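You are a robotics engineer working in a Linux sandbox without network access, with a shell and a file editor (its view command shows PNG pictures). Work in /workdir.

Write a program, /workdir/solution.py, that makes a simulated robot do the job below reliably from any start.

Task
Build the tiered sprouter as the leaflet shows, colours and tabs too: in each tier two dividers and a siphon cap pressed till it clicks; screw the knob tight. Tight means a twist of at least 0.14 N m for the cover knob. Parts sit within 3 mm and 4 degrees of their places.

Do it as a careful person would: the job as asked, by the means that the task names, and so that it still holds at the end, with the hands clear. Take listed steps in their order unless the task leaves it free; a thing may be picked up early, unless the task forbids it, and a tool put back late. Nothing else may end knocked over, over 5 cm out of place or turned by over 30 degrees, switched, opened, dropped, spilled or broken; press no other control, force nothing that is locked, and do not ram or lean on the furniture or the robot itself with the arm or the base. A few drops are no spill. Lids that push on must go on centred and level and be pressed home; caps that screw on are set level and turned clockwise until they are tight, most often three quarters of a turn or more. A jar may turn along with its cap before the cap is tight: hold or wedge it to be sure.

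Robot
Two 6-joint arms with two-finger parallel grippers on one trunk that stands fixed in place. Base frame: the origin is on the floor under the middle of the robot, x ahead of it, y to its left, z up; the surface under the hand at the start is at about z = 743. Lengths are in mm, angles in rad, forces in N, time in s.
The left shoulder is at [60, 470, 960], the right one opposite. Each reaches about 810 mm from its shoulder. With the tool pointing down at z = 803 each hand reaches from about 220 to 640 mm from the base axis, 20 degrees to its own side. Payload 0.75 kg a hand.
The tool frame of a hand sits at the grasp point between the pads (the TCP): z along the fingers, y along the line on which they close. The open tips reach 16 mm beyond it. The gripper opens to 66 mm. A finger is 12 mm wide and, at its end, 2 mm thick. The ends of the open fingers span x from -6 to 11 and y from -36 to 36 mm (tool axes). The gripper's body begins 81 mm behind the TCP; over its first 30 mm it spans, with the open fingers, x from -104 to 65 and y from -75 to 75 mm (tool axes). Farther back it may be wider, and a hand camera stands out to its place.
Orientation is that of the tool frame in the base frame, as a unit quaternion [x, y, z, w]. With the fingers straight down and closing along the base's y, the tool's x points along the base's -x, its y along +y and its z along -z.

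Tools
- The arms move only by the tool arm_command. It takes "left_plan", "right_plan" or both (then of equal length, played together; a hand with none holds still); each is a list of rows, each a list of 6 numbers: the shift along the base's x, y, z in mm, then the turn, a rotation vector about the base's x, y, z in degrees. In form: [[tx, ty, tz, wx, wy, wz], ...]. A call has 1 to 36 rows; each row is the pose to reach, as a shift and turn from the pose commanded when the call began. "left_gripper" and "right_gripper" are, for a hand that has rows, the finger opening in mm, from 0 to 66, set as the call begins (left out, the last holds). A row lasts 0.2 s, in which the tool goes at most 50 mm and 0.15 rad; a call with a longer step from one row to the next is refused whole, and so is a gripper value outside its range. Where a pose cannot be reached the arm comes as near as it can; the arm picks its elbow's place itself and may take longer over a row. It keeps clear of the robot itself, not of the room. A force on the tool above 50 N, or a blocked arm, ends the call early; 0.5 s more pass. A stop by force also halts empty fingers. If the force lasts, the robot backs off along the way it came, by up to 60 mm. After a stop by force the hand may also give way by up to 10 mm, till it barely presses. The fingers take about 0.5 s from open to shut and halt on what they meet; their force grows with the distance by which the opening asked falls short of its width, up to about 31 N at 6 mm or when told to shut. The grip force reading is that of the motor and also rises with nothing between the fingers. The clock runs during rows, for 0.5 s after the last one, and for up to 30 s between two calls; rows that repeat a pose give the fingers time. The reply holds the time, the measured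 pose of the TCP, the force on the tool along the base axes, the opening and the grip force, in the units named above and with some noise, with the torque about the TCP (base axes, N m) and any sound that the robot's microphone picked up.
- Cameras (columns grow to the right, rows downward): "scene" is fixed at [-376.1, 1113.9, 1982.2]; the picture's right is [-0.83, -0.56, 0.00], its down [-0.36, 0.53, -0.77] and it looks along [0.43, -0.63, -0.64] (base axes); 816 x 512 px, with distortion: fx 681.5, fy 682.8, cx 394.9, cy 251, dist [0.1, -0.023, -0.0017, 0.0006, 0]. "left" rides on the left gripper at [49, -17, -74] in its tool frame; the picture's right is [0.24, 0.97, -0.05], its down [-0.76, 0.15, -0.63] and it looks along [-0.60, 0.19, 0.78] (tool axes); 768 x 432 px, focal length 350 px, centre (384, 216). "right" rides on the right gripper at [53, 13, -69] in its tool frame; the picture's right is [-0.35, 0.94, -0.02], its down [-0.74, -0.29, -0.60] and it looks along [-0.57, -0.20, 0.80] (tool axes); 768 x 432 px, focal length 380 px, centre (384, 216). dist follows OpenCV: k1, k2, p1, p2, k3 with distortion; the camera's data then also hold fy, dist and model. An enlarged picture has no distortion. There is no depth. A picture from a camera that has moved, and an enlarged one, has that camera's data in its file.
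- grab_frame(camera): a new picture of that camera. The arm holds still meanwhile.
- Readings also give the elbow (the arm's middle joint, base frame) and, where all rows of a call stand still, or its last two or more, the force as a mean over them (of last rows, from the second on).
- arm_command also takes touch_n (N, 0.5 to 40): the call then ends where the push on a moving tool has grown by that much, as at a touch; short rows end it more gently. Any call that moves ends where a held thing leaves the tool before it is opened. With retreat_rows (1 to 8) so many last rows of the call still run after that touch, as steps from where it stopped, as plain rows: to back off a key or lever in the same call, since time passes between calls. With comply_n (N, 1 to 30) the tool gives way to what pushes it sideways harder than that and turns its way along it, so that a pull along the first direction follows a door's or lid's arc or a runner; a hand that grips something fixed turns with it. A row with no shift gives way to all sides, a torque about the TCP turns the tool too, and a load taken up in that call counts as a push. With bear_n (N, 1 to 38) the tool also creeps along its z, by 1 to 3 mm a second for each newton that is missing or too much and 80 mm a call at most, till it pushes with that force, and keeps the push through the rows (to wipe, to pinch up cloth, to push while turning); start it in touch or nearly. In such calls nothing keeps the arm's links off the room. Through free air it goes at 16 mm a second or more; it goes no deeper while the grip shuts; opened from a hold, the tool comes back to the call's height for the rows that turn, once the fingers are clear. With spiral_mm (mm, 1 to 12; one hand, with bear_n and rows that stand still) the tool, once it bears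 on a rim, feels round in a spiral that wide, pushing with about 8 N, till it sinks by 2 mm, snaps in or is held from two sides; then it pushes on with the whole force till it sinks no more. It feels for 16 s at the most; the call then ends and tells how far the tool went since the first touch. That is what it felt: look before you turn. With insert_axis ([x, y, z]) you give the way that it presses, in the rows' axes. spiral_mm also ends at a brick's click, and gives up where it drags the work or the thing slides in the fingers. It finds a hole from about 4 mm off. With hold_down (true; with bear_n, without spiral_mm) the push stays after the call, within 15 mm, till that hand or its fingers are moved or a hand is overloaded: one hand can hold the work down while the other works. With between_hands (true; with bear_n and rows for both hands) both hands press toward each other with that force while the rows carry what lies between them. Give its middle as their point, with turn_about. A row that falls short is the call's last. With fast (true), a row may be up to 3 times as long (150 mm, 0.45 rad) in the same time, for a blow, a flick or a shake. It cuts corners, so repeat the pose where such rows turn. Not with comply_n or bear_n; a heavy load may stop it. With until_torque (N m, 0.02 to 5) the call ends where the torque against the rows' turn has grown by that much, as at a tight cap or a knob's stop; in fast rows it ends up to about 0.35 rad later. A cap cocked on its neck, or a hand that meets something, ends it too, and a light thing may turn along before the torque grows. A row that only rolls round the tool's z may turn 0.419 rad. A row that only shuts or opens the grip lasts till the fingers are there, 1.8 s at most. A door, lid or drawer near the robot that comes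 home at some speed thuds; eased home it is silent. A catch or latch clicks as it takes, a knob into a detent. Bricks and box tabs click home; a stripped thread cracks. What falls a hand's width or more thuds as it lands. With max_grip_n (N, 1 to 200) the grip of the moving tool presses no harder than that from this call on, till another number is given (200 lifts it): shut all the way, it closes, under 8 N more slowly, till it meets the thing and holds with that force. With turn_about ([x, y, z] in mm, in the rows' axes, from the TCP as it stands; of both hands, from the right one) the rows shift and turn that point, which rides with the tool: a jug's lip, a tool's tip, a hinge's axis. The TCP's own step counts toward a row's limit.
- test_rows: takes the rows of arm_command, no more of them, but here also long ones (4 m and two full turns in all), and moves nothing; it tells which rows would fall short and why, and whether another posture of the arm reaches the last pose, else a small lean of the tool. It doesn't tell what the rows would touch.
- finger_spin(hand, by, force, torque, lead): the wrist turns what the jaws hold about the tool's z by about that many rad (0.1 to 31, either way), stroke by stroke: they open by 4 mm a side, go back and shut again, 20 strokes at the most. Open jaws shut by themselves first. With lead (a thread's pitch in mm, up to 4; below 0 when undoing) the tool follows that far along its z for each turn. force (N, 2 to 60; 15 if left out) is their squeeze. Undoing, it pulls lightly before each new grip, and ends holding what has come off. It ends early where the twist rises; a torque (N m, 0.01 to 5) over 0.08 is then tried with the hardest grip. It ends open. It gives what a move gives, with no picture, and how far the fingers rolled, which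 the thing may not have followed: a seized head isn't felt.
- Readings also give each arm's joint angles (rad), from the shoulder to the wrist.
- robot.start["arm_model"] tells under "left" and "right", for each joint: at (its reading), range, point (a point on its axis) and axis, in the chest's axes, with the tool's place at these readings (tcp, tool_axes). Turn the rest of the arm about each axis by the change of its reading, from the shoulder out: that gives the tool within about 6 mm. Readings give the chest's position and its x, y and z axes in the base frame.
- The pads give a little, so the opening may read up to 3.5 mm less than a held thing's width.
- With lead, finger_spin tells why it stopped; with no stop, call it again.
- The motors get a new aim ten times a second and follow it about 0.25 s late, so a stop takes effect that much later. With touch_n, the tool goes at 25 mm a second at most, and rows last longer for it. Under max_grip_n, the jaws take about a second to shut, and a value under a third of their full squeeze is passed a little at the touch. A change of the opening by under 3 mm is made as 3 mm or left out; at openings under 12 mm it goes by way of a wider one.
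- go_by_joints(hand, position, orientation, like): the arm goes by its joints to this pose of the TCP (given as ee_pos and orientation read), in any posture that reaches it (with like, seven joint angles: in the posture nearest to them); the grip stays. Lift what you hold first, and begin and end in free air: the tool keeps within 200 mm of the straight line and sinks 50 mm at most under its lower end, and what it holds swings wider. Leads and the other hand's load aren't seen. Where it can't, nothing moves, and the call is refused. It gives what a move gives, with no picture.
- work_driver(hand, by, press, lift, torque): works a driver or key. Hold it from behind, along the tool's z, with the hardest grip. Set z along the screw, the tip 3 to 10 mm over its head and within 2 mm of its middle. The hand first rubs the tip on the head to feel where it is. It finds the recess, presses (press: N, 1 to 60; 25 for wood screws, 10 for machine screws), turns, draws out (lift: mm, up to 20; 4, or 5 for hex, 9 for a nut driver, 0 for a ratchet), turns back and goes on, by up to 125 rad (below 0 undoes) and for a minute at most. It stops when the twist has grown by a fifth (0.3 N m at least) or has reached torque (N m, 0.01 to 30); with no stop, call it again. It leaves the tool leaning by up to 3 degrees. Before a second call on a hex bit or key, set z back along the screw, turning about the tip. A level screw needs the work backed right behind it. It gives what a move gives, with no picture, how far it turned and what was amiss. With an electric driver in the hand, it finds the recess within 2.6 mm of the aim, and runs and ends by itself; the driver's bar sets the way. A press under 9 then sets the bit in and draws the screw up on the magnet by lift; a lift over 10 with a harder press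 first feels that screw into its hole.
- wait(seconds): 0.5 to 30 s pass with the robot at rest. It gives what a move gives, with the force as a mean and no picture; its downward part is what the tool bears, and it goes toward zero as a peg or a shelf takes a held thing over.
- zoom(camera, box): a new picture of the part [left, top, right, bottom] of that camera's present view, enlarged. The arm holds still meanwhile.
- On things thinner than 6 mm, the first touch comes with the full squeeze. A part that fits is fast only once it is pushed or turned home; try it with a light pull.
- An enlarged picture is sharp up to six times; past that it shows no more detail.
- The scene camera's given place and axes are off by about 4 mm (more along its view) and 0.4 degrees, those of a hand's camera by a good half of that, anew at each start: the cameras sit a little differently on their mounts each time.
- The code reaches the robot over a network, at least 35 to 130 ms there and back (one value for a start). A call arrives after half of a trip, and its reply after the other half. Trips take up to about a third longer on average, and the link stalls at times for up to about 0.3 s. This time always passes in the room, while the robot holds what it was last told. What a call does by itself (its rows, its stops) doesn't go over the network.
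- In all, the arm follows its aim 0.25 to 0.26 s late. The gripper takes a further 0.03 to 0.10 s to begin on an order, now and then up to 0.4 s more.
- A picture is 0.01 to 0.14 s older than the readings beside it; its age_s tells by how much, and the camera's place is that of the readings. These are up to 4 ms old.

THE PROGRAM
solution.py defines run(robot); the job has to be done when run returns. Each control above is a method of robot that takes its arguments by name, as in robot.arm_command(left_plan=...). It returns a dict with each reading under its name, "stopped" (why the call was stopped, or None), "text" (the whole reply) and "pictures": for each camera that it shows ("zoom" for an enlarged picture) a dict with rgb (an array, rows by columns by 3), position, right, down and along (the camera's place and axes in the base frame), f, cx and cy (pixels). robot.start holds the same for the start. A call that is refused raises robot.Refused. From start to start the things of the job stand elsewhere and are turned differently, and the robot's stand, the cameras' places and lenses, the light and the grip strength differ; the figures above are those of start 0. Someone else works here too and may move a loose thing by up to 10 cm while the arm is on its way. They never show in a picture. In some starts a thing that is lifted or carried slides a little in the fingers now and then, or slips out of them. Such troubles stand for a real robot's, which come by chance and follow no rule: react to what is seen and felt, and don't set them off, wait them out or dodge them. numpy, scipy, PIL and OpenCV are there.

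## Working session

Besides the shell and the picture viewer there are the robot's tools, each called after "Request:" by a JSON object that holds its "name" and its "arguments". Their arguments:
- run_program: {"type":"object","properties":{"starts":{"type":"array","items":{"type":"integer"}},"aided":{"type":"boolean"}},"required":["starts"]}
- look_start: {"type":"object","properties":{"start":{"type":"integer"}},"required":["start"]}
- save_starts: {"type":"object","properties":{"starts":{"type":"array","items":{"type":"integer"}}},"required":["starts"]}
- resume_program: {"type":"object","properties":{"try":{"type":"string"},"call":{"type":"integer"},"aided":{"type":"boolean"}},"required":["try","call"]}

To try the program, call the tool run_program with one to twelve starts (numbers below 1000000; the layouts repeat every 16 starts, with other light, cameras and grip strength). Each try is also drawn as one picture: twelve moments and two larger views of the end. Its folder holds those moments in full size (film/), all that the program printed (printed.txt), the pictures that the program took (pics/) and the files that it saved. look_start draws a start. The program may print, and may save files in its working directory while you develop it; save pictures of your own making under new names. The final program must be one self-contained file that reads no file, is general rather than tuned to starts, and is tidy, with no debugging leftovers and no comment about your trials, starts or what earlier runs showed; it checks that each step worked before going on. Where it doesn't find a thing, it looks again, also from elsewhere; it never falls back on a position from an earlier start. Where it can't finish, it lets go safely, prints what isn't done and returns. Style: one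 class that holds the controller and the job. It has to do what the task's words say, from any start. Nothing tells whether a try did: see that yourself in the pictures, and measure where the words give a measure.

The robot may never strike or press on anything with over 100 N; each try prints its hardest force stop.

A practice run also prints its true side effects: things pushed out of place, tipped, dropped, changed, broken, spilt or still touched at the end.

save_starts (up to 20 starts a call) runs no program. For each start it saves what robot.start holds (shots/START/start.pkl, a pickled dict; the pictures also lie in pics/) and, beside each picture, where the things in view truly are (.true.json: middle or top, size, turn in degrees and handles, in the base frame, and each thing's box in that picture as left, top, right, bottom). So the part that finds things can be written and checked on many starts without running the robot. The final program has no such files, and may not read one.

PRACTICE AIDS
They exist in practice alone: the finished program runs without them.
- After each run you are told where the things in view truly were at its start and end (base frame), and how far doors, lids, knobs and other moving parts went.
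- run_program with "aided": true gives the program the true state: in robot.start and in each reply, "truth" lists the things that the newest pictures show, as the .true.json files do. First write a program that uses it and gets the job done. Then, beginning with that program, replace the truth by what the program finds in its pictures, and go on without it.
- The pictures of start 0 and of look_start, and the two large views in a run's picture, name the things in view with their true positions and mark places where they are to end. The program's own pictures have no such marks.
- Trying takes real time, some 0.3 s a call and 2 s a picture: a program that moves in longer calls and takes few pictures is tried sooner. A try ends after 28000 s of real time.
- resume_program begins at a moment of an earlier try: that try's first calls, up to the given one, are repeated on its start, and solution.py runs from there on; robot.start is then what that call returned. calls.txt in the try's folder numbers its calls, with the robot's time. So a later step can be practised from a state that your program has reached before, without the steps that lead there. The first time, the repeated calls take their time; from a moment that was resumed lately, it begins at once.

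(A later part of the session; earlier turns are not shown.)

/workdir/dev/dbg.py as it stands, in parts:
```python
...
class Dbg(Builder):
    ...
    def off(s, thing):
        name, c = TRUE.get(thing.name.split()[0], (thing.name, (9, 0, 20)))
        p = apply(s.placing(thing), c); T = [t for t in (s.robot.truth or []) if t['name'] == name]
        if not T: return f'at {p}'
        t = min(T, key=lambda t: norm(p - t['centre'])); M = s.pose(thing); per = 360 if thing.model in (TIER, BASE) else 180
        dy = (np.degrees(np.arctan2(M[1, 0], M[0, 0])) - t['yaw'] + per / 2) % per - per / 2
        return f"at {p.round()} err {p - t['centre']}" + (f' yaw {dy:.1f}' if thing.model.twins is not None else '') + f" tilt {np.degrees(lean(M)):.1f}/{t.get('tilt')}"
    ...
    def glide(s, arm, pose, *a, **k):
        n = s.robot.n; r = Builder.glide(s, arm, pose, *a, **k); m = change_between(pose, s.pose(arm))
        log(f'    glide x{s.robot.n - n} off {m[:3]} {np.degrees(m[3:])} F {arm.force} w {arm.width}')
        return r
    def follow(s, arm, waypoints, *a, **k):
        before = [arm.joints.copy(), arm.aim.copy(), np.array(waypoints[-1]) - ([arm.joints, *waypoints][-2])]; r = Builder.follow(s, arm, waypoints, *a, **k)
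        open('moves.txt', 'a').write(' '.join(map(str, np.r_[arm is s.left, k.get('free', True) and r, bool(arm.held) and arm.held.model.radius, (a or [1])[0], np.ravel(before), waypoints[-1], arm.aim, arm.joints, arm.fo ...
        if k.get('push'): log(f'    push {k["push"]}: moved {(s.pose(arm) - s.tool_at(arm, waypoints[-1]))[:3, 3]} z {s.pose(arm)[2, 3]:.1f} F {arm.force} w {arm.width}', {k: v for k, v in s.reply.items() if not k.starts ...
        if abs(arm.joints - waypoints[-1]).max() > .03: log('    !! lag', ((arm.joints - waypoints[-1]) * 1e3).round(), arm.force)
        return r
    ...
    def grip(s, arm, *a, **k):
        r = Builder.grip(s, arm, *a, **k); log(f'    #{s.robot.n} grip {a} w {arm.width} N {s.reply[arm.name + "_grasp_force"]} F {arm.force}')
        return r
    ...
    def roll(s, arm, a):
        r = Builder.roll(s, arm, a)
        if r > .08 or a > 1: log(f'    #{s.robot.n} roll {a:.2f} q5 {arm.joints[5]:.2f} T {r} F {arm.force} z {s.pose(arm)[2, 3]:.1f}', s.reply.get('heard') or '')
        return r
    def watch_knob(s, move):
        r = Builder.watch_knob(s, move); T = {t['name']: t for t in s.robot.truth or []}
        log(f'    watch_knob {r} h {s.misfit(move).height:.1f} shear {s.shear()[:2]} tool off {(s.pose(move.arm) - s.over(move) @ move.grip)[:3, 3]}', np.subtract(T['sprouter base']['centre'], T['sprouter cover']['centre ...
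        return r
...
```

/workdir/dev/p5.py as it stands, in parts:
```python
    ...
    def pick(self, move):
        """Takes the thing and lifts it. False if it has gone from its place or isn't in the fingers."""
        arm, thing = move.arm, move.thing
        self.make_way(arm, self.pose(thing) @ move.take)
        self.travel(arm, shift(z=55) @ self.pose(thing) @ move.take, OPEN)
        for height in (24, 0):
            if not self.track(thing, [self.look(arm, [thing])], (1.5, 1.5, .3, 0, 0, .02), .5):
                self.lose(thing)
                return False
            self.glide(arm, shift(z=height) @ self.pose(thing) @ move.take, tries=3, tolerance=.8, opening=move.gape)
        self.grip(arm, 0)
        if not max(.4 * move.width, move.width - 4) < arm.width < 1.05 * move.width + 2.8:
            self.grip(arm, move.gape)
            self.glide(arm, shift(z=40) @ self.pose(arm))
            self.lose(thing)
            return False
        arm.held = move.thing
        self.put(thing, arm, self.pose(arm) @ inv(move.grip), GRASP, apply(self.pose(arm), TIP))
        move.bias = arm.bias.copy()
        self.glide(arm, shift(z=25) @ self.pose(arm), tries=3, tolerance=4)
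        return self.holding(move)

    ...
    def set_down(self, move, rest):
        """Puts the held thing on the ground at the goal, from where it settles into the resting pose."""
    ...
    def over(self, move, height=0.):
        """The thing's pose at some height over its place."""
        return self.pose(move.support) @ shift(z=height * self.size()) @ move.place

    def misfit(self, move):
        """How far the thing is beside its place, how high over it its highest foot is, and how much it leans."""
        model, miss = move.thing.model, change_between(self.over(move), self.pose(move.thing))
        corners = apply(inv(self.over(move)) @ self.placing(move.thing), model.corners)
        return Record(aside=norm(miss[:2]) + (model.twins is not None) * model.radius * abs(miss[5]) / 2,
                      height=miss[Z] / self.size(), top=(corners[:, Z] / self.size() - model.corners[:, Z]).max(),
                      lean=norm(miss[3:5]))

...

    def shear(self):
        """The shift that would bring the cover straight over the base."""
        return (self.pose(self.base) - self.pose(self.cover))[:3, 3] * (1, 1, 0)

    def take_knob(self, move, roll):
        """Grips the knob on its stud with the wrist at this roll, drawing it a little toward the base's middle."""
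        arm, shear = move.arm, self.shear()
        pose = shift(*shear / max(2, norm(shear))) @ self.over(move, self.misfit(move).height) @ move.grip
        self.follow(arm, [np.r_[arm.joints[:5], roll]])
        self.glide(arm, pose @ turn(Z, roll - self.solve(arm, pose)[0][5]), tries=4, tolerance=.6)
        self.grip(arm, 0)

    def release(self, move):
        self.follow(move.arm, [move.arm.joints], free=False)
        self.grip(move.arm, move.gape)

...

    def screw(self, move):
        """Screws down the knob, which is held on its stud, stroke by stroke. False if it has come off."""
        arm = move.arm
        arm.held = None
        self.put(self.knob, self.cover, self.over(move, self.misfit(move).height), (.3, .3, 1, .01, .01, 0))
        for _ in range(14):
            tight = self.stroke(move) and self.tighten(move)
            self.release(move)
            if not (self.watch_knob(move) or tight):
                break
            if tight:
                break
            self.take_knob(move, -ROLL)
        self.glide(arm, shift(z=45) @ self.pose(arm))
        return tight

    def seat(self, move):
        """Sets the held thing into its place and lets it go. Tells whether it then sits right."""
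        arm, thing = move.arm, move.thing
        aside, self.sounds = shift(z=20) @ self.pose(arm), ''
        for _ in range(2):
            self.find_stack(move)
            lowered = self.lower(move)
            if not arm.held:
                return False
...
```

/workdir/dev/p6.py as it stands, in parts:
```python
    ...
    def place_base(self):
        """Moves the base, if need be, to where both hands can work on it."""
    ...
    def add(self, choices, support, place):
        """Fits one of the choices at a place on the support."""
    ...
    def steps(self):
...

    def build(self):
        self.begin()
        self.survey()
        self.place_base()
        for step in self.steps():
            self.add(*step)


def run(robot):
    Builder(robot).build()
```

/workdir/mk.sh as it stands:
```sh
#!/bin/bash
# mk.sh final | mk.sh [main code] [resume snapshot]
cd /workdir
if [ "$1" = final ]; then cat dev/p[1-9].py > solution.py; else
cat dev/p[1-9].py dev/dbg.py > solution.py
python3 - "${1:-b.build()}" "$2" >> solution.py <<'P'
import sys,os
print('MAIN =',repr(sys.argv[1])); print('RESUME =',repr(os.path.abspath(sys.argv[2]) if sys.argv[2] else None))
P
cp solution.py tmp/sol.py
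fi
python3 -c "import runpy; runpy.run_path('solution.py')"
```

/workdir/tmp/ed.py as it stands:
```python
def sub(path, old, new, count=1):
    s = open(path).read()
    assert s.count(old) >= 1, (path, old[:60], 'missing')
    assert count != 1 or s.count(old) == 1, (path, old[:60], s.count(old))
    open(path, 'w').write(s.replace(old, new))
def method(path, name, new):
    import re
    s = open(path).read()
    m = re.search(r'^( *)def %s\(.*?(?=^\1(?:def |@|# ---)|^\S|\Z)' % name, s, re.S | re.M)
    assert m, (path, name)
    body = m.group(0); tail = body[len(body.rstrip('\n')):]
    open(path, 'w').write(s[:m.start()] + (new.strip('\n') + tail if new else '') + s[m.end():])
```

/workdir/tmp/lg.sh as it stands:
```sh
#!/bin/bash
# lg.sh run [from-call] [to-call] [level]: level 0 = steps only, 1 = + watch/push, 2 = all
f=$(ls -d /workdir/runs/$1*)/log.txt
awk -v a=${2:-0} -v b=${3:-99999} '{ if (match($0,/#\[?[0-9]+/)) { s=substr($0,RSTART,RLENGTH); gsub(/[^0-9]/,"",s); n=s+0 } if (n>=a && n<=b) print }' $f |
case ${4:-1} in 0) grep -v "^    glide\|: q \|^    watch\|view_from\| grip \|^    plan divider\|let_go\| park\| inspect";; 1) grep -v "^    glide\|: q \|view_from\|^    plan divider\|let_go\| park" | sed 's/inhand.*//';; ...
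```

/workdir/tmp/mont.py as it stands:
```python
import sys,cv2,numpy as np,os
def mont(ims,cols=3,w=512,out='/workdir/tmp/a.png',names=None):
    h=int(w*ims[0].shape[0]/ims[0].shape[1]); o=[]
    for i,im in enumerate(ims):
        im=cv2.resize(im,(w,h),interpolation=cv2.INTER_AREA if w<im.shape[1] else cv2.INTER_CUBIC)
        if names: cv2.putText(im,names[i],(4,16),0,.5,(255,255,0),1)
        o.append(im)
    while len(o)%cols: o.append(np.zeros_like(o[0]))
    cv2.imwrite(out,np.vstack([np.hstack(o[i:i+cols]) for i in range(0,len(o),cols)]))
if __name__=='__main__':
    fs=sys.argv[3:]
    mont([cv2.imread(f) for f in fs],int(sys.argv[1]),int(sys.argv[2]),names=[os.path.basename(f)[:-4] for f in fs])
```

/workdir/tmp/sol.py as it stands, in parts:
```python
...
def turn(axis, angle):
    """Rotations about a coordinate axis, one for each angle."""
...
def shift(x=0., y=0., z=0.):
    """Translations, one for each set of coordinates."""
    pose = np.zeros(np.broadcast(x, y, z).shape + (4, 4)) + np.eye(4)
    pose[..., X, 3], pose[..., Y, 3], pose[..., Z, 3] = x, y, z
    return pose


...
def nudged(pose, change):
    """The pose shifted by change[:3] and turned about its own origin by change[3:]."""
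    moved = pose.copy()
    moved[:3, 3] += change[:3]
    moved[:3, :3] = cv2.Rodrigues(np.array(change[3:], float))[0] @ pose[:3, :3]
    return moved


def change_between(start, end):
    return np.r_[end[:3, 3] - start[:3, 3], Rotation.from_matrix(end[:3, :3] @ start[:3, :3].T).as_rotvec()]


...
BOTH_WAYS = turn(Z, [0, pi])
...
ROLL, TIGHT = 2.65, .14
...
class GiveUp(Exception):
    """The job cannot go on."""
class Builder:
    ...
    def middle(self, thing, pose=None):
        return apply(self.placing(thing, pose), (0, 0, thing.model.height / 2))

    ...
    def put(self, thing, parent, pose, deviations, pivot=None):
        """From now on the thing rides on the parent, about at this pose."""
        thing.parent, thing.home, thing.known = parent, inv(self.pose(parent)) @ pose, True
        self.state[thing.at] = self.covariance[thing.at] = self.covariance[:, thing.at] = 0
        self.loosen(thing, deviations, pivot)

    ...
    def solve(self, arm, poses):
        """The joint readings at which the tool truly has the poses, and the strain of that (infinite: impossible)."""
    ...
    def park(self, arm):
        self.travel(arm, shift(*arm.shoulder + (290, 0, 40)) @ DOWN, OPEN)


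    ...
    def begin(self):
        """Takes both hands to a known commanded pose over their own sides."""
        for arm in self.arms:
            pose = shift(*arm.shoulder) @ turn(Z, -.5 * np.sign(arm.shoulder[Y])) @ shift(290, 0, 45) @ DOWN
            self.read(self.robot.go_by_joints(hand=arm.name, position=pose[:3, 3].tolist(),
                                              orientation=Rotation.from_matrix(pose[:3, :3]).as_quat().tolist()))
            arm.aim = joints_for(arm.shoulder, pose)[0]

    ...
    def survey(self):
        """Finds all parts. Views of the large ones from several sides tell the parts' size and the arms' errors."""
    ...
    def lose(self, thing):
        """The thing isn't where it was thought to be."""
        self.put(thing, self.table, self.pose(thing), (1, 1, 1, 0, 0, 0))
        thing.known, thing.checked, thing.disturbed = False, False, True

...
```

```bash
cd /workdir && python3 - <<'E'
import sys; sys.path.insert(0,'tmp')
from ed import *
method('dev/p5.py','shear','''
    def shear(self):
        """The shift and the turn that would bring the cover straight over the base."""
        misses = [change_between(self.pose(self.cover), self.pose(self.base) @ twin) for twin in BOTH_WAYS]
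        return min(misses, key=lambda miss: abs(miss[5])) * (1, 1, 0, 0, 0, 1)
''')
method('dev/p5.py','take_knob','''
    def take_knob(self, move, roll):
        """Grips the knob on its stud with the wrist at this roll, drawing it a little toward the base's middle."""
        arm, shear = move.arm, self.shear()[:3]
        pose = shift(*shear / max(2, norm(shear))) @ self.over(move, self.misfit(move).height) @ move.grip
        self.follow(arm, [np.r_[arm.joints[:5], roll]])
        self.glide(arm, pose @ turn(Z, roll - self.solve(arm, pose)[0][5]), tries=4, tolerance=.6)
        self.grip(arm, 0)
''')
method('dev/p5.py','stroke','''
    def stroke(self, move, idle):
        """Turns the knob as far as the wrist goes, in short steps when its seat is near. True once it resists."""
        arm = move.arm
        step = 2 * ROLL / (3 if self.misfit(move).height > 2.8 else 24)
        self.follow(arm, [arm.joints], push=6, free=False)
        for _ in range(round((ROLL - arm.joints[5]) / step)):
            if self.roll(arm, step) > idle + .06 and np.mean([self.roll(arm, .02) for _ in range(2)]) > idle + .05:
                return True
        return False
''')
method('dev/p5.py','tighten','''
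    def tighten(self, move, idle):
        """Twists the seated knob, bearing down so that the stack does not turn along. True once it is tight."""
        twists = [0, 0]
        for push in (14, 19, 24):
            self.follow(move.arm, [move.arm.joints], push=push, free=False)
            for _ in range(3):
                twists.append(self.roll(move.arm, .04) - idle)
                if np.mean(twists[-2:]) > 1.7 * TIGHT:
                    return True
        return np.mean(twists[-6:]) > 1.25 * TIGHT

    def straighten(self, move):
        """Takes up the play that the turning has left between the cover and the base."""
        for _ in range(3):
            if norm(self.shear()) > 2 or abs(self.shear()[5]) > .04:
                self.take_knob(move, np.clip(move.arm.joints[5], -2, 2))
                self.glide(move.arm, nudged(self.pose(move.arm), .8 * self.shear()), .05, tries=2, free=False)
                self.release(move)
                self.watch_knob(move)
''')
method('dev/p5.py','screw','''
    def screw(self, move):
        """Screws down the knob, which is held on its stud, stroke by stroke. False if it has come off."""
        arm = move.arm
        idle = np.mean([self.roll(arm, .04) for _ in range(6)][1:])
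        arm.held = None
        self.put(self.knob, self.cover, self.over(move, self.misfit(move).height), (.3, .3, 1, .01, .01, 0))
        for _ in range(14):
            tight = self.stroke(move, idle) and self.tighten(move, idle)
            self.release(move)
            seen = self.watch_knob(move)
            if tight or not seen:
                break
            self.take_knob(move, -ROLL)
        if tight:
            self.straighten(move)
        self.release(move)
        self.glide(arm, shift(z=45) @ self.pose(arm))
        if not (tight or seen):
            self.lose(self.knob)
        elif not tight or self.misfit(move).height > 2.5:
            raise GiveUp('the knob does not screw down tight')
        return tight
''')
method('dev/p6.py','build','''
    def build(self):
        self.begin()
        try:
            self.survey()
            self.place_base()
            for step in self.steps():
                self.add(*step)
            print('The sprouter is built and its knob is tight.')
        except (GiveUp, self.robot.Refused) as trouble:
            missing = [thing.name for thing in self.parts if not thing.fitted and thing is not self.base]
            print(f'Stopped: {trouble}. Not fitted: {", ".join(missing)}.')
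            for arm in self.arms:
                if arm.held:
                    arm.move.goal = arm.move.origin
                    self.set_down(arm.move, arm.move.origin)
        for arm in self.arms:
            self.park(arm)
''')
sub('dev/p5.py',"        arm.held = move.thing\n","        arm.held, arm.move, move.origin = thing, move, self.pose(thing)\n")
sub('dev/dbg.py',"shear {s.shear()[:2]}","shear {s.shear()[[0, 1, 5]] * (1, 1, 57.3)}")
E
./mk.sh "b.knob.checked=False; b.add([b.knob],b.cover,shift(z=21))" runs/028_start0/snap/knob_0805.pkl && python3 tmp/mock.py 2>&1| tail -1; ./mk.sh; df -h . | tail -1; du -sh runs
```

```text
sol.GiveUp: the knob does not screw down tight
/dev/vda        252G  5.8G   76G   8% /
3.9G	runs
```

Request:
{"name": "run_program", "arguments": {"starts": [1,2,3,4], "aided": true}}

```text
start 1: the program ran to its end; ended at 542 s after 323 calls; force stops 0; side effects: none; picture: runs/034_start1/film.png
truly, at the start (base frame, mm): sprouter base middle [415.0, -53.0, 753.0], turned 83.0 degrees; green tier middle [520.0, -262.0, 761.0], turned -85.0 degrees; bed divider middle [350.0, -413.0, 752.0], turned 71.0 degrees; bed divider middle [343.0, -463.0, 752.0], turned -95.0 degrees; yellow tier middle [370.0, -260.0, 761.0], turned 99.0 degrees; bed divider middle [350.0, -488.0, 752.0], turned 90.0 degrees; bed divider middle [493.0, -406.0, 752.0], turned 81.0 degrees; orange tier middle [365.0, 166.0, 760.0], turned 81.0 degrees; bed divider middle [526.0, -433.0, 752.0], turned 87.0 degrees; bed divider middle [523.0, -475.0, 752.0], turned 93.0 degrees; sprouter cover middle [507.0, 146.0, 755.0], turned -89.0 degrees; siphon cap middle [591.0, 253.0, 747.0], turned -144.0 degrees; siphon cap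 middle [563.0, 370.0, 739.0], turned -150.0 degrees; siphon cap middle [304.0, 371.0, 739.0], turned 166.0 degrees; cover knob middle [420.0, 372.0, 749.0], turned -33.0 degrees; divider board middle [428.0, -344.0, 741.0], turned -90.0 degrees
truly, at the end (base frame, mm): sprouter base middle [333.0, -21.0, 753.0], turned 165.0 degrees; green tier middle [323.0, -18.0, 791.0], turned 165.0 degrees; bed divider middle [358.0, -27.0, 791.0], turned 164.0 degrees; bed divider middle [307.0, -14.0, 791.0], turned -15.0 degrees; yellow tier middle [370.0, -260.0, 761.0], turned 99.0 degrees; bed divider middle [350.0, -488.0, 752.0], turned 90.0 degrees; bed divider middle [493.0, -406.0, 752.0], turned 81.0 degrees; orange tier middle [368.0, 170.0, 760.0], turned 81.0 degrees; bed divider middle [526.0, -433.0, 752.0], turned 87.0 degrees; bed divider middle [523.0, -475.0, 752.0], turned 93.0 degrees; sprouter cover middle [510.0, 147.0, 755.0], turned -90.0 degrees; siphon cap middle [599.0, 251.0, 747.0], turned -32.0 degrees; siphon cap middle [366.0, 329.0, 747.0], turned -5.0 degrees; siphon cap middle [304.0, 371.0, 739.0], turned 166.0 degrees; cover knob middle [427.0, 375.0, 749.0], turned -34.0 degrees; divider board middle [428.0, -344.0, 741.0], turned -90.0 degrees
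Stopped: the cap could not be fitted. Not fitted: yellow tier, orange tier, cover, divider 1, divider 2, divider 5, divider 6, siphon cap 1, siphon cap 2, siphon cap 3, knob.

start 2: the program ran to its end; ended at 629 s after 465 calls; force stops 0; side effects: none; picture: runs/034_start2/film.png
truly, at the start (base frame, mm): sprouter base middle [470.0, -48.0, 771.0], turned -127.0 degrees; green tier middle [545.0, 202.0, 778.0], turned 89.0 degrees; bed divider middle [338.0, -382.0, 770.0], turned 85.0 degrees; bed divider middle [329.0, -436.0, 770.0], turned 83.0 degrees; yellow tier middle [389.0, 207.0, 778.0], turned 88.0 degrees; bed divider middle [333.0, -472.0, 770.0], turned -117.0 degrees; bed divider middle [466.0, -419.0, 770.0], turned 93.0 degrees; orange tier middle [491.0, -285.0, 779.0], turned 73.0 degrees; bed divider middle [479.0, -454.0, 770.0], turned 83.0 degrees; bed divider middle [464.0, -505.0, 770.0], turned 85.0 degrees; sprouter cover middle [336.0, -271.0, 774.0], turned 85.0 degrees; siphon cap middle [604.0, 308.0, 765.0], turned -30.0 degrees; siphon cap middle [591.0, 350.0, 765.0], turned -24.0 degrees; siphon cap middle [455.0, 422.0, 758.0], turned -71.0 degrees; cover knob middle [335.0, 407.0, 759.0], turned -142.0 degrees; divider board middle [417.0, -341.0, 759.0], turned -97.0 degrees
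truly, at the end (base frame, mm): sprouter base middle [348.0, -8.0, 771.0], turned -179.0 degrees; green tier middle [337.0, -10.0, 808.0], turned -179.0 degrees; bed divider middle [338.0, -382.0, 770.0], turned 85.0 degrees; bed divider middle [329.0, -436.0, 770.0], turned 83.0 degrees; yellow tier middle [389.0, 207.0, 778.0], turned 88.0 degrees; bed divider middle [333.0, -472.0, 770.0], turned -117.0 degrees; bed divider middle [466.0, -419.0, 770.0], turned 93.0 degrees; orange tier middle [491.0, -285.0, 779.0], turned 73.0 degrees; bed divider middle [479.0, -454.0, 770.0], turned 83.0 degrees; bed divider middle [464.0, -505.0, 770.0], turned 85.0 degrees; sprouter cover middle [336.0, -271.0, 774.0], turned 85.0 degrees; siphon cap middle [604.0, 308.0, 765.0], turned -30.0 degrees; siphon cap middle [591.0, 350.0, 765.0], turned -24.0 degrees; siphon cap middle [455.0, 422.0, 758.0], turned -71.0 degrees; cover knob middle [335.0, 407.0, 759.0], turned -142.0 degrees; divider board middle [417.0, -341.0, 759.0], turned -97.0 degrees
Stopped: the green tier does not go in. Not fitted: green tier, yellow tier, orange tier, cover, divider 1, divider 2, divider 3, divider 4, divider 5, divider 6, siphon cap 1, siphon cap 2, siphon cap 3, knob.

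start 3: the program ran to its end; ended at 235 s after 110 calls; force stops 0; side effects: none; picture: runs/034_start3/film.png
truly, at the start (base frame, mm): sprouter base middle [433.0, 11.0, 758.0], turned 65.0 degrees; green tier middle [473.0, -195.0, 765.0], turned 91.0 degrees; bed divider middle [503.0, -381.0, 757.0], turned 82.0 degrees; bed divider middle [508.0, -413.0, 757.0], turned 79.0 degrees; yellow tier middle [446.0, 348.0, 765.0], turned 10.0 degrees; bed divider middle [488.0, -462.0, 757.0], turned 85.0 degrees; bed divider middle [642.0, -361.0, 757.0], turned 94.0 degrees; orange tier middle [607.0, -191.0, 765.0], turned 85.0 degrees; bed divider middle [664.0, -382.0, 757.0], turned 95.0 degrees; bed divider middle [640.0, -454.0, 757.0], turned 88.0 degrees; sprouter cover middle [474.0, 196.0, 760.0], turned -162.0 degrees; siphon cap middle [563.0, 383.0, 744.0], turned 105.0 degrees; siphon cap middle [423.0, 470.0, 744.0], turned -15.0 degrees; siphon cap middle [318.0, 141.0, 752.0], turned 171.0 degrees; cover knob middle [251.0, 392.0, 750.0], turned 101.0 degrees; siphon board middle [395.0, 263.0, 740.0], turned 11.0 degrees
truly, at the end (base frame, mm): sprouter base middle [433.0, 11.0, 758.0], turned 65.0 degrees; green tier middle [473.0, -195.0, 765.0], turned 91.0 degrees; bed divider middle [503.0, -381.0, 757.0], turned 82.0 degrees; bed divider middle [508.0, -413.0, 757.0], turned 79.0 degrees; yellow tier middle [446.0, 348.0, 765.0], turned 10.0 degrees; bed divider middle [488.0, -462.0, 757.0], turned 85.0 degrees; bed divider middle [642.0, -361.0, 757.0], turned 94.0 degrees; orange tier middle [607.0, -191.0, 765.0], turned 85.0 degrees; bed divider middle [664.0, -382.0, 757.0], turned 95.0 degrees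; bed divider middle [640.0, -454.0, 757.0], turned 88.0 degrees; sprouter cover middle [474.0, 196.0, 760.0], turned -162.0 degrees; siphon cap middle [563.0, 383.0, 744.0], turned 105.0 degrees; siphon cap middle [423.0, 470.0, 744.0], turned -15.0 degrees; siphon cap middle [318.0, 141.0, 752.0], turned 171.0 degrees; cover knob middle [251.0, 392.0, 750.0], turned 101.0 degrees; siphon board middle [395.0, 263.0, 740.0], turned 11.0 degrees
Stopped: the base was not found. Not fitted: green tier, yellow tier, orange tier, cover, divider 1, divider 2, divider 3, divider 4, divider 5, divider 6, siphon cap 1, siphon cap 2, siphon cap 3, knob.

start 4: the program ran to its end; ended at 1349 s after 906 calls; force stops 0; side effects: none; picture: runs/034_start4/film.png
truly, at the start (base frame, mm): sprouter base middle [423.0, -43.0, 761.0], turned 167.0 degrees; green tier middle [517.0, -303.0, 769.0], turned 79.0 degrees; bed divider middle [348.0, -400.0, 760.0], turned 88.0 degrees; bed divider middle [303.0, -442.0, 760.0], turned 75.0 degrees; yellow tier middle [359.0, -287.0, 769.0], turned 79.0 degrees; bed divider middle [290.0, -494.0, 760.0], turned 78.0 degrees; bed divider middle [479.0, -420.0, 760.0], turned -111.0 degrees; orange tier middle [410.0, 179.0, 768.0], turned 99.0 degrees; bed divider middle [477.0, -483.0, 760.0], turned -96.0 degrees; bed divider middle [442.0, -526.0, 760.0], turned 75.0 degrees; sprouter cover middle [559.0, 150.0, 764.0], turned 86.0 degrees; siphon cap middle [553.0, 273.0, 756.0], turned -113.0 degrees; siphon cap middle [582.0, 337.0, 756.0], turned -114.0 degrees; siphon cap middle [347.0, 399.0, 748.0], turned 175.0 degrees; cover knob middle [418.0, 379.0, 751.0], turned 20.0 degrees; siphon board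 middle [493.0, 210.0, 743.0], turned -96.0 degrees
truly, at the end (base frame, mm): sprouter base middle [347.0, -3.0, 761.0], turned 166.0 degrees; green tier middle [337.0, -1.0, 798.0], turned 166.0 degrees; yellow tier middle [355.0, -5.0, 834.0], turned -14.0 degrees; orange tier middle [337.0, 0.0, 869.0], turned 166.0 degrees; sprouter cover middle [346.0, -3.0, 900.0], turned -14.0 degrees; cover knob middle [346.0, -3.0, 916.0], turned -58.0 degrees; divider board middle [412.0, -362.0, 749.0], turned -105.0 degrees; siphon board middle [493.0, 210.0, 743.0], turned -96.0 degrees
The sprouter is built and its knob is tight.
```

```bash
cd /workdir; tmp/lg.sh 034_start3 0 9999 2 | grep "base\|search" | head -20; echo; tmp/lg.sh 034_start2 0 9999 1 | grep -v "search\|mark" | head -60
```

```text
#2 t=4 search . .
  #[4] l base: q 0.32 sc 0.21 sh 0.94 su 0 at [668. 251. 764.] err [234.6 239.9   5.8] yaw -53.3 tilt 0.0/0
  #[8] l base: q 0.83 sc 0.84 sh 0.91 su 0 at [435.   6. 764.] err [ 1.5 -4.8  6. ] yaw -0.6 tilt 0.0/0
  #[17] l base: q 0.89 sc 0.60 sh 0.94 su 0 at [436.   8. 764.] err [ 3.1 -2.6  5.6] yaw -0.4 tilt 0.0/0
    mark base [0.0, 1.0] True
  #[21] l base: q 0.99 sc 0.71 sh 0.92 su 0 at [436.   8. 763.] err [ 3.  -2.7  5.1] yaw -0.3 tilt 0.0/0
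  #[25] l base: q 0.99 sc 0.92 sh 0.97 su 0 at [436.   8. 763.] err [ 3.4 -2.9  4.9] yaw -0.2 tilt 0.0/0
  #[27] l base: q 0.65 sc 0.82 sh 0.66 su 0 at [436.   8. 763.] err [ 3.2 -2.7  5. ] yaw -0.3 tilt 0.0/0
  #[27] l base: q 0.63 sc 0.81 sh 0.66 su 0 at [436.   8. 763.] err [ 3.2 -2.7  5. ] yaw -0.3 tilt 0.0/0
  #[29] l base: q 0.90 sc 0.84 sh 1.00 su 0 at [436.   8. 763.] err [ 3.5 -3.1  4.8] yaw -0.2 tilt 0.0/0
  #[34] r base: q 0.74 sc 0.61 sh 0.75 su 0 at [437.   8. 763.] err [ 4.4 -2.6  4.7] yaw -0.1 tilt 0.0/0
  #[40] r base: q 0.86 sc 0.84 sh 0.87 su 0 at [438.   9. 762.] err [ 5.4 -2.5  4.5] yaw 0.2 tilt 0.0/0
  #[42] r base: q 0.87 sc 0.76 sh 0.85 su 0 at [438.   8. 763.] err [ 5.4 -2.5  4.5] yaw 0.2 tilt 0.0/0
  #[44] r base: q 0.97 sc 0.87 sh 0.79 su 0 at [439.   9. 762.] err [ 5.8 -2.3  4.5] yaw 0.1 tilt 0.0/0
  #[8] l base: q 0.83 sc 0.85 sh 0.91 su 0 at [439.   9. 762.] err [ 5.7 -2.1  3.9] yaw 0.1 tilt 0.0/0
  #[17] l base: q 0.88 sc 0.59 sh 0.94 su 0 at [439.   9. 762.] err [ 5.8 -2.2  3.9] yaw 0.1 tilt 0.0/0
  #[21] l base: q 0.99 sc 0.70 sh 0.92 su 0 at [439.   9. 762.] err [ 5.7 -2.2  3.6] yaw 0.2 tilt 0.0/0
  #[25] l base: q 0.99 sc 0.92 sh 0.97 su 1 at [439.   9. 762.] err [ 5.8 -2.3  3.6] yaw 0.2 tilt 0.0/0
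  #[27] l base: q 0.65 sc 0.82 sh 0.66 su 1 at [439.   9. 762.] err [ 5.7 -2.   4. ] yaw 0.1 tilt 0.1/0
  #[27] l base: q 0.64 sc 0.82 sh 0.66 su 1 at [439.   9. 762.] err [ 5.7 -2.   4. ] yaw 0.1 tilt 0.1/0

#2 t=4 survey
#46 t=115 place_base
    plan base: right cost 5.0 tilts 0 0 w 5.8 goal [350. -10. 744.] lean 0 yaw 180 cpu 0.0
#46 t=115 pick .
#51 t=123 lose base
  #51 pick FAILED
#53 t=126 inspect base
    plan base: right cost 5.0 tilts 0 0 w 5.8 goal [350. -10. 746.] lean 0 yaw 180 cpu 0.0
#59 t=141 pick .
#65 t=148 lose base
  #65 pick FAILED
#67 t=152 inspect base
    plan base: right cost 5.0 tilts 0 0 w 5.8 goal [350. -10. 746.] lean 0 yaw 180 cpu 0.0
#73 t=166 pick .
    #79 grip (0,) w 6.1 N 33.1 F [0.1 0.9 7. ]
#82 t=179 set_down . [350.0, -10.0, 746.0]
    #88 grip ((26.274368423395178),) w 26.2 N 0.1 F [-1.7 -3.5  0.3]
    #90 grip (66.0,) w 66.0 N 0.1 F [ 2.7  5.7 -1.8]
#91 t=191 add ['green tier'] base [0.0, 0.0, 36.0]
    plan green tier: left cost 3.1 tilts 24 24 w 2.5 goal [348.  -9. 783.] lean 0 yaw -179 cpu 0.0
#92 t=197 pick .
    #99 grip (0,) w 2.3 N 33.6 F [-4.1  0.8  3.4]
#100 t=209 seat .
    watch True off [ 2.2  2.7 30.3] [ 1.3 -0.8  0.5] 
#105 t=222 thread . 6
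#105 t=222 line_up . 12 [0.0, 0.0, 0.0] False
    watch True off [ 0.8  0.9 12.2] [ 0.3 -0.9  0.1] 
#117 t=236 line_up . 12 [0.0, 0.0, 0.0] True
    watch True off [ 0.3 -1.8 12.7] [-1.1  0.5  0.1] 
#129 t=250 line_up . 12 [0.0, 0.0, 0.0] True
    watch True off [-0.1 -1.2 11.6] [-0.6  0.6 -0.4] 
#141 t=264 line_up . 12 [0.0, 1.0, 0.0] True
    watch True off [-0.4  0.1 10.2] [-0.4  0.2 -0.2] 
#147 t=271 line_up . 12 [0.0, -1.0, 0.0] True
    watch True off [-0.6 -0.8 11.8] [0.5 0.9 0.1] 
    watch True off [-0.4  0.5  2.4] [-0.2  0.2  0.7] 
    push 2: moved [ 0.1 -0.4  2.1] z 820.0 F [ 0.1 -0.5 -2.1] w 2.4 {'stopped': None}
    #164 grip ((22.121145221122383),) w 22.4 N 0.1 F [-1.4  4.5 -2.4]
    #166 grip (66.0,) w 66.0 N 0.0 F [-0.8  0.5 -2.7]
    watch True off [-0.6 -0.5  1.9] [ 0.8  0.  -0.4] 
  #168 seat FAILED
    plan green tier: right cost 2.0 tilts 0 0 w 2.5 goal [348.  -9. 783.] lean 0 yaw -178 cpu 0.0
#169 t=300 pick .
    #176 grip (0,) w 2.4 N 33.2 F [1.7 3.1 5. ]
#177 t=311 seat .
    watch True off [-2.4  2.7 30.9] [0.8 0.  0.2] 
#181 t=313 thread . 6
#181 t=313 line_up . 12 [0.0, 0.0, 0.0] False
    watch True off [ 1.   0.6 10.9] [-0.2 -0.6  0.1] 
#186 t=318 line_up . 12 [0.0, 0.0, 0.0] True
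    watch True off [ 0.6  0.2 12.7] [-0.6 -2.1 -0. ] 
    watch True off [-0.6 -0.5 13.2] [-0.2  0.1 -0.2] 
#196 t=328 line_up . 12 [0.0, 0.0, 0.0] True
    watch True off [-0.   0.  13.4] [-0.4 -1.7  0.1] 
    watch True off [-1.1  0.1 12.8] [-0.1  0.3 -0.1] 
#204 t=335 line_up . 12 [0.0, 1.0, 0.0] True
    watch True off [ 1.  -0.1 12.5] [-0.3 -1.7  0. ] 
    watch True off [-0.7  1.4 11.5] [ 0.2 -0.1 -0.2] 
#214 t=344 line_up . 12 [0.0, -1.0, 0.0] True
    watch True off [ 2.3 -0.4 12.8] [-0.2 -2.3  0. ] 
```

```bash
cd /workdir && tmp/lg.sh 034_start2 46 66 2 | grep "base:" | cut -c1-130; tmp/lg.sh 034_start2 100 117 2| cut -c1-130;  tmp/lg.sh 034_start2 157 168 2| cut -c1-130; tmp/lg.sh 034_start3 44 9999 2 | grep "base" | tail -22 | cut -c1-130
```

```text
    plan base: right cost 5.0 tilts 0 0 w 5.8 goal [350. -10. 744.] lean 0 yaw 180 cpu 0.0
  #[48] r base: q 0.63 sc 0.72 sh 0.34 su 6 at [470. -45. 767.] err [ 0.4  2.6 -3.8] yaw -0.5 tilt 0.0/0
  #[51] r base: q 0.46 sc 0.44 sh 0.29 su 7 at [471. -47. 767.] err [ 1.5  0.8 -4. ] yaw -2.9 tilt 0.0/0
  #[53] r base: q 0.89 sc 0.82 sh 1.00 su 2 at [472. -46. 768.] err [ 2.1  2.2 -3.1] yaw -179.3 tilt 0.0/0
  #[55] r base: q 0.88 sc 0.78 sh 0.85 su 1 at [472. -46. 768.] err [ 2.3  2.3 -3.3] yaw -179.3 tilt 0.0/0
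  #[57] r base: q 0.74 sc 0.81 sh 0.84 su 0 at [472. -46. 768.] err [ 2.4  2.2 -3.2] yaw -179.3 tilt 0.0/0
  #[59] r base: q 0.97 sc 0.91 sh 0.89 su 0 at [472. -46. 768.] err [ 2.2  2.1 -3.1] yaw -179.4 tilt 0.0/0
    plan base: right cost 5.0 tilts 0 0 w 5.8 goal [350. -10. 746.] lean 0 yaw 180 cpu 0.0
  #[61] r base: q 0.65 sc 0.70 sh 0.36 su 4 at [471. -46. 768.] err [ 1.1  2.2 -3.3] yaw -0.8 tilt 0.1/0
  #[65] r base: q 0.50 sc 0.47 sh 0.29 su 7 at [472. -47. 768.] err [ 2.   0.7 -3.4] yaw -3.2 tilt 0.1/0
#100 t=209 seat .
  #[101] r base: q 0.96 sc 0.88 sh 1.00 su 1 at [349.  -9. 768.] err [ 0.5  3.4 -3.3] yaw 0.7 tilt 0.1/0
  #[104, 105] rl green tier: q 0.87 sc 0.72 sh 0.35 su 7 at [337. -12. 835.] err [-1.5  1.3 -1.1] yaw 1.3 tilt 1.4/1
    watch True off [ 2.2  2.7 30.3] [ 1.3 -0.8  0.5] inhand [-0.9  0.7 -1.6 -0.5 -0.8 -0.8]
#105 t=222 thread . 6
#105 t=222 line_up . 12 [0.0, 0.0, 0.0] False
    glide x2 off [ 0.1  0.  -0.5] [-0.1  0.5 -0.2] F [  4.9 -14.5  -3.1] w 2.3
  #[108, 109] rl green tier: q 0.77 sc 0.64 sh 0.26 su 3 at [339. -10. 817.] err [-2.1  1.1 -0.1] yaw 0.9 tilt 0.9/1
    watch True off [ 0.8  0.9 12.2] [ 0.3 -0.9  0.1] inhand [-1.4  0.8 -1.9 -0.6 -1.2 -1.1]
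    glide x1 off [ 0.   0.2 -0.8] [-0.3  0.8  0.2] F [  4.1 -12.3  -2. ] w 2.3
    glide x1 off [-0.5  0.5  0.1] [-0.1  0.9 -0.1] F [-1.8  5.1  0.6] w 2.3
    glide x1 off [-0.8 -0.8  0.2] [-0.4  0.7 -0. ] F [-2.6  3.9  1.4] w 2.3
    glide x1 off [-0.3  0.1  1. ] [-0.2  0.6  0.1] F [-4.8 12.  -0.7] w 2.3
    glide x1 off [-0.9 -0.8 -0.5] [-0.2  0.3 -0.4] F [ 0.2 -4.2  2.8] w 2.3
    glide x1 off [-0.8 -0.5 -0.4] [-0.2  0.3 -0.1] F [-4.6 12.  -0.2] w 2.3
    glide x1 off [-0.8 -0.5 -0.3] [-0.2  0.3 -0.1] F [-2.9  9.5 -1.1] w 2.3
    glide x1 off [-1.  -1.5  5.5] [-0.1 -0.4 -0.2] F [-4.7  6.4  5.8] w 2.3
#117 t=236 line_up . 12 [0.0, 0.0, 0.0] True
    glide x2 off [-0.6  0.7 -1.4] [ 0.5 -0.5  0.3] F [-1.6  3.3 -3.7] w 2.3
  #[160, 161] rl green tier: q 0.71 sc 0.54 sh 0.11 su 4 at [339. -10. 806.] err [-1.1  1.8 -2.8] yaw 1.6 tilt 0.5/1
    watch True off [-0.4  0.5  2.4] [-0.2  0.2  0.7] inhand [-1.   0.6 -0.1  0.6 -1.3 -1.3]
    push 2: moved [ 0.1 -0.4  2.1] z 820.0 F [ 0.1 -0.5 -2.1] w 2.4 {'stopped': None}
    glide x1 off [ 0.1 -0.4  2.1] [-0.1 -0.3  0.1] F [ 0.1 -0.5 -2.1] w 2.4
#162 t=287 let_go . base [348.0, -10.0, 785.0] [1.0, 1.0, 1.5, 0.02, 0.02, 0.01]
    #164 grip ((22.121145221122383),) w 22.4 N 0.1 F [-1.4  4.5 -2.4]
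    glide x1 off [-0.3  0.2 -2.5] [0.2 0.3 0.2] F [-0.1  1.6 -3.5] w 22.4
    #166 grip (66.0,) w 66.0 N 0.0 F [-0.8  0.5 -2.7]
  #[167, 168] rl green tier: q 0.65 sc 0.73 sh 0.58 su 5 at [339.  -8. 806.] err [ 0.1  3.6 -2.3] yaw 0.6 tilt 0.5/0
    watch True off [-0.6 -0.5  1.9] [ 0.8  0.  -0.4] inhand [-0.5 -0.9 -0.1  0.6 -0.3 -0.5]
  #168 seat FAILED
    plan green tier: right cost 2.0 tilts 0 0 w 2.5 goal [348.  -9. 783.] lean 0 yaw -178 cpu 0.0
#168 t=292 view_from left [348.0, -8.78, 776.53] 310 40 -1.03
    plan base: left cost 5.8 tilts 0 0 w 5.7 goal [380.  20. 736.] lean 0 yaw 0 cpu 0.0
  #[85] l base: q 0.71 sc 0.79 sh 0.27 su 0 at [440.   9. 758.] err [ 7.4 -1.9  0.2] yaw 0.2 tilt 0.1/0
  #[89] l base: q 0.42 sc 0.67 sh 0.22 su 0 at [441.   9. 758.] err [ 7.6 -2.2  0.3] yaw 0.2 tilt 0.1/0
#89 t=194 lose base
#89 t=194 search ['base'] .
  #[91] l base: q 0.94 sc 0.89 sh 0.90 su 1 at [438.  10. 758.] err [ 5.5 -1.5  0.3] yaw 0.1 tilt 0.0/0
#91 t=198 inspect base
  #[93] l base: q 0.95 sc 0.89 sh 0.85 su 1 at [439.   9. 758.] err [ 6.3 -1.6 -0. ] yaw 0.2 tilt 0.0/0
    mark base [0.0, 1.0] True
    plan base: left cost 5.8 tilts 0 0 w 5.7 goal [380.  20. 736.] lean 0 yaw 0 cpu 0.0
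  #[95] l base: q 0.68 sc 0.78 sh 0.27 su 0 at [440.   9. 758.] err [ 7.2 -1.8 -0. ] yaw 0.2 tilt 0.0/0
  #[99] l base: q 0.38 sc 0.63 sh 0.22 su 0 at [440.   9. 758.] err [ 7.  -2.1  0.1] yaw 0.3 tilt 0.0/0
#99 t=212 lose base
#99 t=212 search ['base'] .
  #[101] l base: q 0.94 sc 0.89 sh 0.90 su 1 at [439.  10. 758.] err [ 5.9 -1.5  0. ] yaw 0.2 tilt 0.0/0
#101 t=215 inspect base
  #[103] l base: q 0.95 sc 0.90 sh 0.85 su 1 at [439.   9. 758.] err [ 6.4 -1.6 -0.2] yaw 0.2 tilt 0.0/0
    mark base [0.0, 1.0] True
    plan base: left cost 5.8 tilts 0 0 w 5.7 goal [380.  20. 736.] lean 0 yaw 0 cpu 0.0
  #[105] l base: q 0.70 sc 0.79 sh 0.28 su 0 at [440.   9. 758.] err [ 7.1 -1.7 -0.2] yaw 0.3 tilt 0.0/0
  #[108] l base: q 0.38 sc 0.64 sh 0.22 su 0 at [440.   9. 758.] err [ 7.  -1.9 -0.1] yaw 0.1 tilt 0.0/0
#108 t=228 lose base
```

```bash
cd /workdir && r=runs/034_start; python3 tmp/mont.py 3 560 ${r}2/ov/0048.jpg ${r}2/ov/0051.jpg ${r}3/ov/0089.jpg ${r}2/ov/0108.jpg ${r}2/ov/0109.jpg ${r}2/ov/0167.jpg
```

```text
(no output)
```

View /workdir/tmp/a.png

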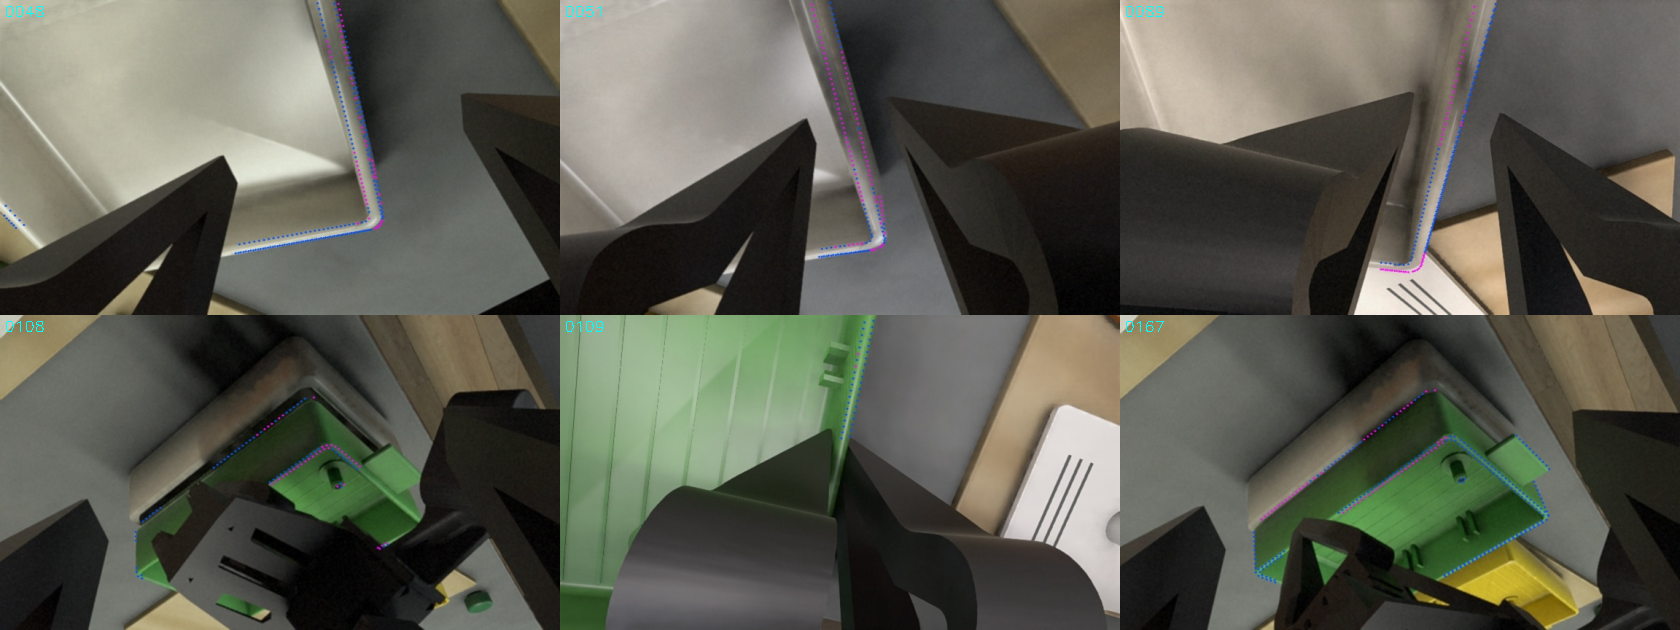

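```bash
cd /workdir && tmp/lg.sh 034_start2 177 204 2| cut -c1-120;  tmp/lg.sh 034_start2 204 460 2| grep "green tier: q" | awk 'NR%4==0' | cut -c1-130; grep -h "Stopped\|size" runs/034_start2/log.txt | head -3
```

```text
#177 t=311 seat .
  #[178] l base: q 0.53 sc 0.28 sh 0.50 su 7 at [347.  -7. 767.] err [-2.   3.7 -4.1] yaw 1.0 tilt 0.3/0
  #[180, 181] lr green tier: q 0.95 sc 0.84 sh 0.66 su 5 at [340. -10. 834.] err [2.6 1.7 0.3] yaw 0.3 tilt 0.6/0
    watch True off [-2.4  2.7 30.9] [0.8 0.  0.2] inhand [-1.3 -0.3 -1.3  0.5  0.2 -0.2]
#181 t=313 thread . 6
#181 t=313 line_up . 12 [0.0, 0.0, 0.0] False
    glide x1 off [-0.6 -0.7 -1.2] [ 0.1  0.6 -0. ] F [0.4 0.8 1.3] w 2.3
  #[183, 184] lr green tier: q 0.79 sc 0.75 sh 0.63 su 1 at [336.  -9. 814.] err [3.4 1.5 0.4] yaw 0.2 tilt 0.8/1
    watch True off [ 1.   0.6 10.9] [-0.2 -0.6  0.1] inhand [-1.2 -0.3 -0.6  0.5  0.2 -0.4]
    glide x1 off [ 0.1 -0.   0.4] [0.4 0.5 0. ] F [1.5 1.4 4.6] w 2.3
    glide x1 off [2.  2.8 8. ] [ 1.2 -0.  -0. ] F [1.4 0.3 9.3] w 2.4
#186 t=318 line_up . 12 [0.0, 0.0, 0.0] True
    glide x2 off [ 0.4 -0.4 -0.6] [ 0.4  0.4 -0.1] F [ 3.5  4.9 -1.7] w 2.3
  #[189, 190] lr green tier: q 0.91 sc 0.79 sh 0.66 su 1 at [337.  -8. 816.] err [ 3.3  1.9 -0.5] yaw 1.1 tilt 2.3/2
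    watch True off [ 0.6  0.2 12.7] [-0.6 -2.1 -0. ] inhand [-0.3 -0.2 -0.7  0.3  2.  -0.5]
    glide x1 off [0.1 0.6 0.7] [ 0.2 -0.1 -0.3] F [ 5.9  8.  -2. ] w 2.3
  #[192, 193] lr green tier: q 0.95 sc 0.81 sh 0.65 su 0 at [338.  -7. 817.] err [ 2.7  1.9 -0.5] yaw 0.9 tilt 0.5/1
    watch True off [-0.6 -0.5 13.2] [-0.2  0.1 -0.2] inhand [-0.4 -0.2 -0.1  0.3  2.  -0.6]
    glide x1 off [-0.4  0.2 -0.7] [ 0.2 -0.   0.3] F [-2.5 -4.   1.8] w 2.3
    glide x1 off [-0.4  0.2  0.8] [ 0.2 -0.  -0. ] F [-2.3 -4.2 -0.5] w 2.3
    glide x1 off [1.2 1.7 7.6] [ 0.6 -0.4 -0.1] F [-1.4 -2.4  8.6] w 2.4
#196 t=328 line_up . 12 [0.0, 0.0, 0.0] True
    glide x1 off [ 0.9 -0.1  0.4] [ 0.2 -0.4  0.1] F [ 1.4  1.8 -4.6] w 2.3
  #[198, 199] lr green tier: q 0.94 sc 0.80 sh 0.66 su 1 at [338.  -8. 817.] err [2.9 1.3 0. ] yaw 0.2 tilt 1.9/2
    watch True off [-0.   0.  13.4] [-0.4 -1.7  0.1] inhand [ 0.6 -0.1 -0.2  0.   4.1 -0.6]
    glide x1 off [ 0.8 -0.   0.2] [ 0.3 -0.2 -0.1] F [ 5.8  7.3 -2.1] w 2.3
  #[201, 202] lr green tier: q 0.95 sc 0.81 sh 0.68 su 0 at [338.  -8. 816.] err [ 3.3  1.4 -1. ] yaw 1.1 tilt 0.4/0
    watch True off [-1.1  0.1 12.8] [-0.1  0.3 -0.1] inhand [ 0.5 -0.1  0.2  0.2  4.1 -0.7]
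    glide x1 off [ 0.1 -0.3  0.4] [-0.  -0.1  0.2] F [0.7 1.8 0.6] w 2.3
    glide x1 off [0.5 1.5 7.7] [ 0.4 -0.1 -0. ] F [-1.7 -3.6  9.6] w 2.4
#204 t=335 line_up . 12 [0.0, 1.0, 0.0] True
    glide x1 off [-0.4  0.8 -0.5] [ 0.1  0.1 -0.1] F [ 2.8  4.9 -3.6] w 2.3
  #[220, 221] lr green tier: q 0.84 sc 0.78 sh 0.64 su 0 at [337.  -7. 816.] err [ 3.2  1.2 -1.1] yaw 0.4 tilt 0.3/0
  #[246, 247] lr green tier: q 0.85 sc 0.76 sh 0.66 su 0 at [338.  -8. 814.] err [ 2.8  2.3 -0.7] yaw 0.2 tilt 0.2/0
  #[272, 273] lr green tier: q 0.93 sc 0.79 sh 0.63 su 0 at [336. -10. 814.] err [ 2.5  1.4 -0. ] yaw 0.9 tilt 0.2/0
  #[293, 294] lr green tier: q 0.86 sc 0.76 sh 0.63 su 2 at [336.  -5. 818.] err [ 3.2  1.6 -0.3] yaw 0.1 tilt 3.8/4
  #[313, 314] lr green tier: q 0.87 sc 0.74 sh 0.66 su 9 at [337.  -6. 829.] err [ 2.7  1.5 -0.7] yaw -0.1 tilt 3.0/3
  searched  #[330, 331] lr green tier: q 0.60 sc 0.62 sh 0.64 su 0 at [337.  -5. 814.] err [ 3.2  1.7 -1.3] yaw 0.2 tilt 0.1/0
  #[353, 354] lr green tier: q 0.84 sc 0.72 sh 0.61 su 1 at [336.  -6. 813.] err [ 2.4  2.2 -0.8] yaw 0.1 tilt 0.9/1
  #[370, 371] lr green tier: q 0.67 sc 0.61 sh 0.58 su 8 at [337.  -7. 816.] err [ 2.6  1.4 -2.4] yaw 0.2 tilt 3.2/3
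  #[387, 388] lr green tier: q 0.61 sc 0.59 sh 0.57 su 1 at [337.  -5. 816.] err [ 2.3  1.6 -1.5] yaw 0.6 tilt 0.2/1
  searched  #[398, 399] lr green tier: q 0.56 sc 0.60 sh 0.57 su 0 at [337.  -6. 817.] err [ 1.8  1.4 -1.8] yaw 0.5 tilt 0.4/0
  searched  #[412, 413] lr green tier: q 0.53 sc 0.64 sh 0.57 su 0 at [336.  -7. 815.] err [ 2.5  1.7 -1.8] yaw 1.0 tilt 0.1/0
  searched  #[433, 434] lr green tier: q 0.52 sc 0.63 sh 0.55 su 0 at [334.  -4. 814.] err [ 1.4  1.8 -2. ] yaw 0.9 tilt 0.3/0
  searched  #[448, 449] lr green tier: q 0.54 sc 0.64 sh 0.56 su 2 at [341.  -7. 806.] err [ 2.1  0.7 -2.5] yaw 0.4 tilt 0.7/1
```

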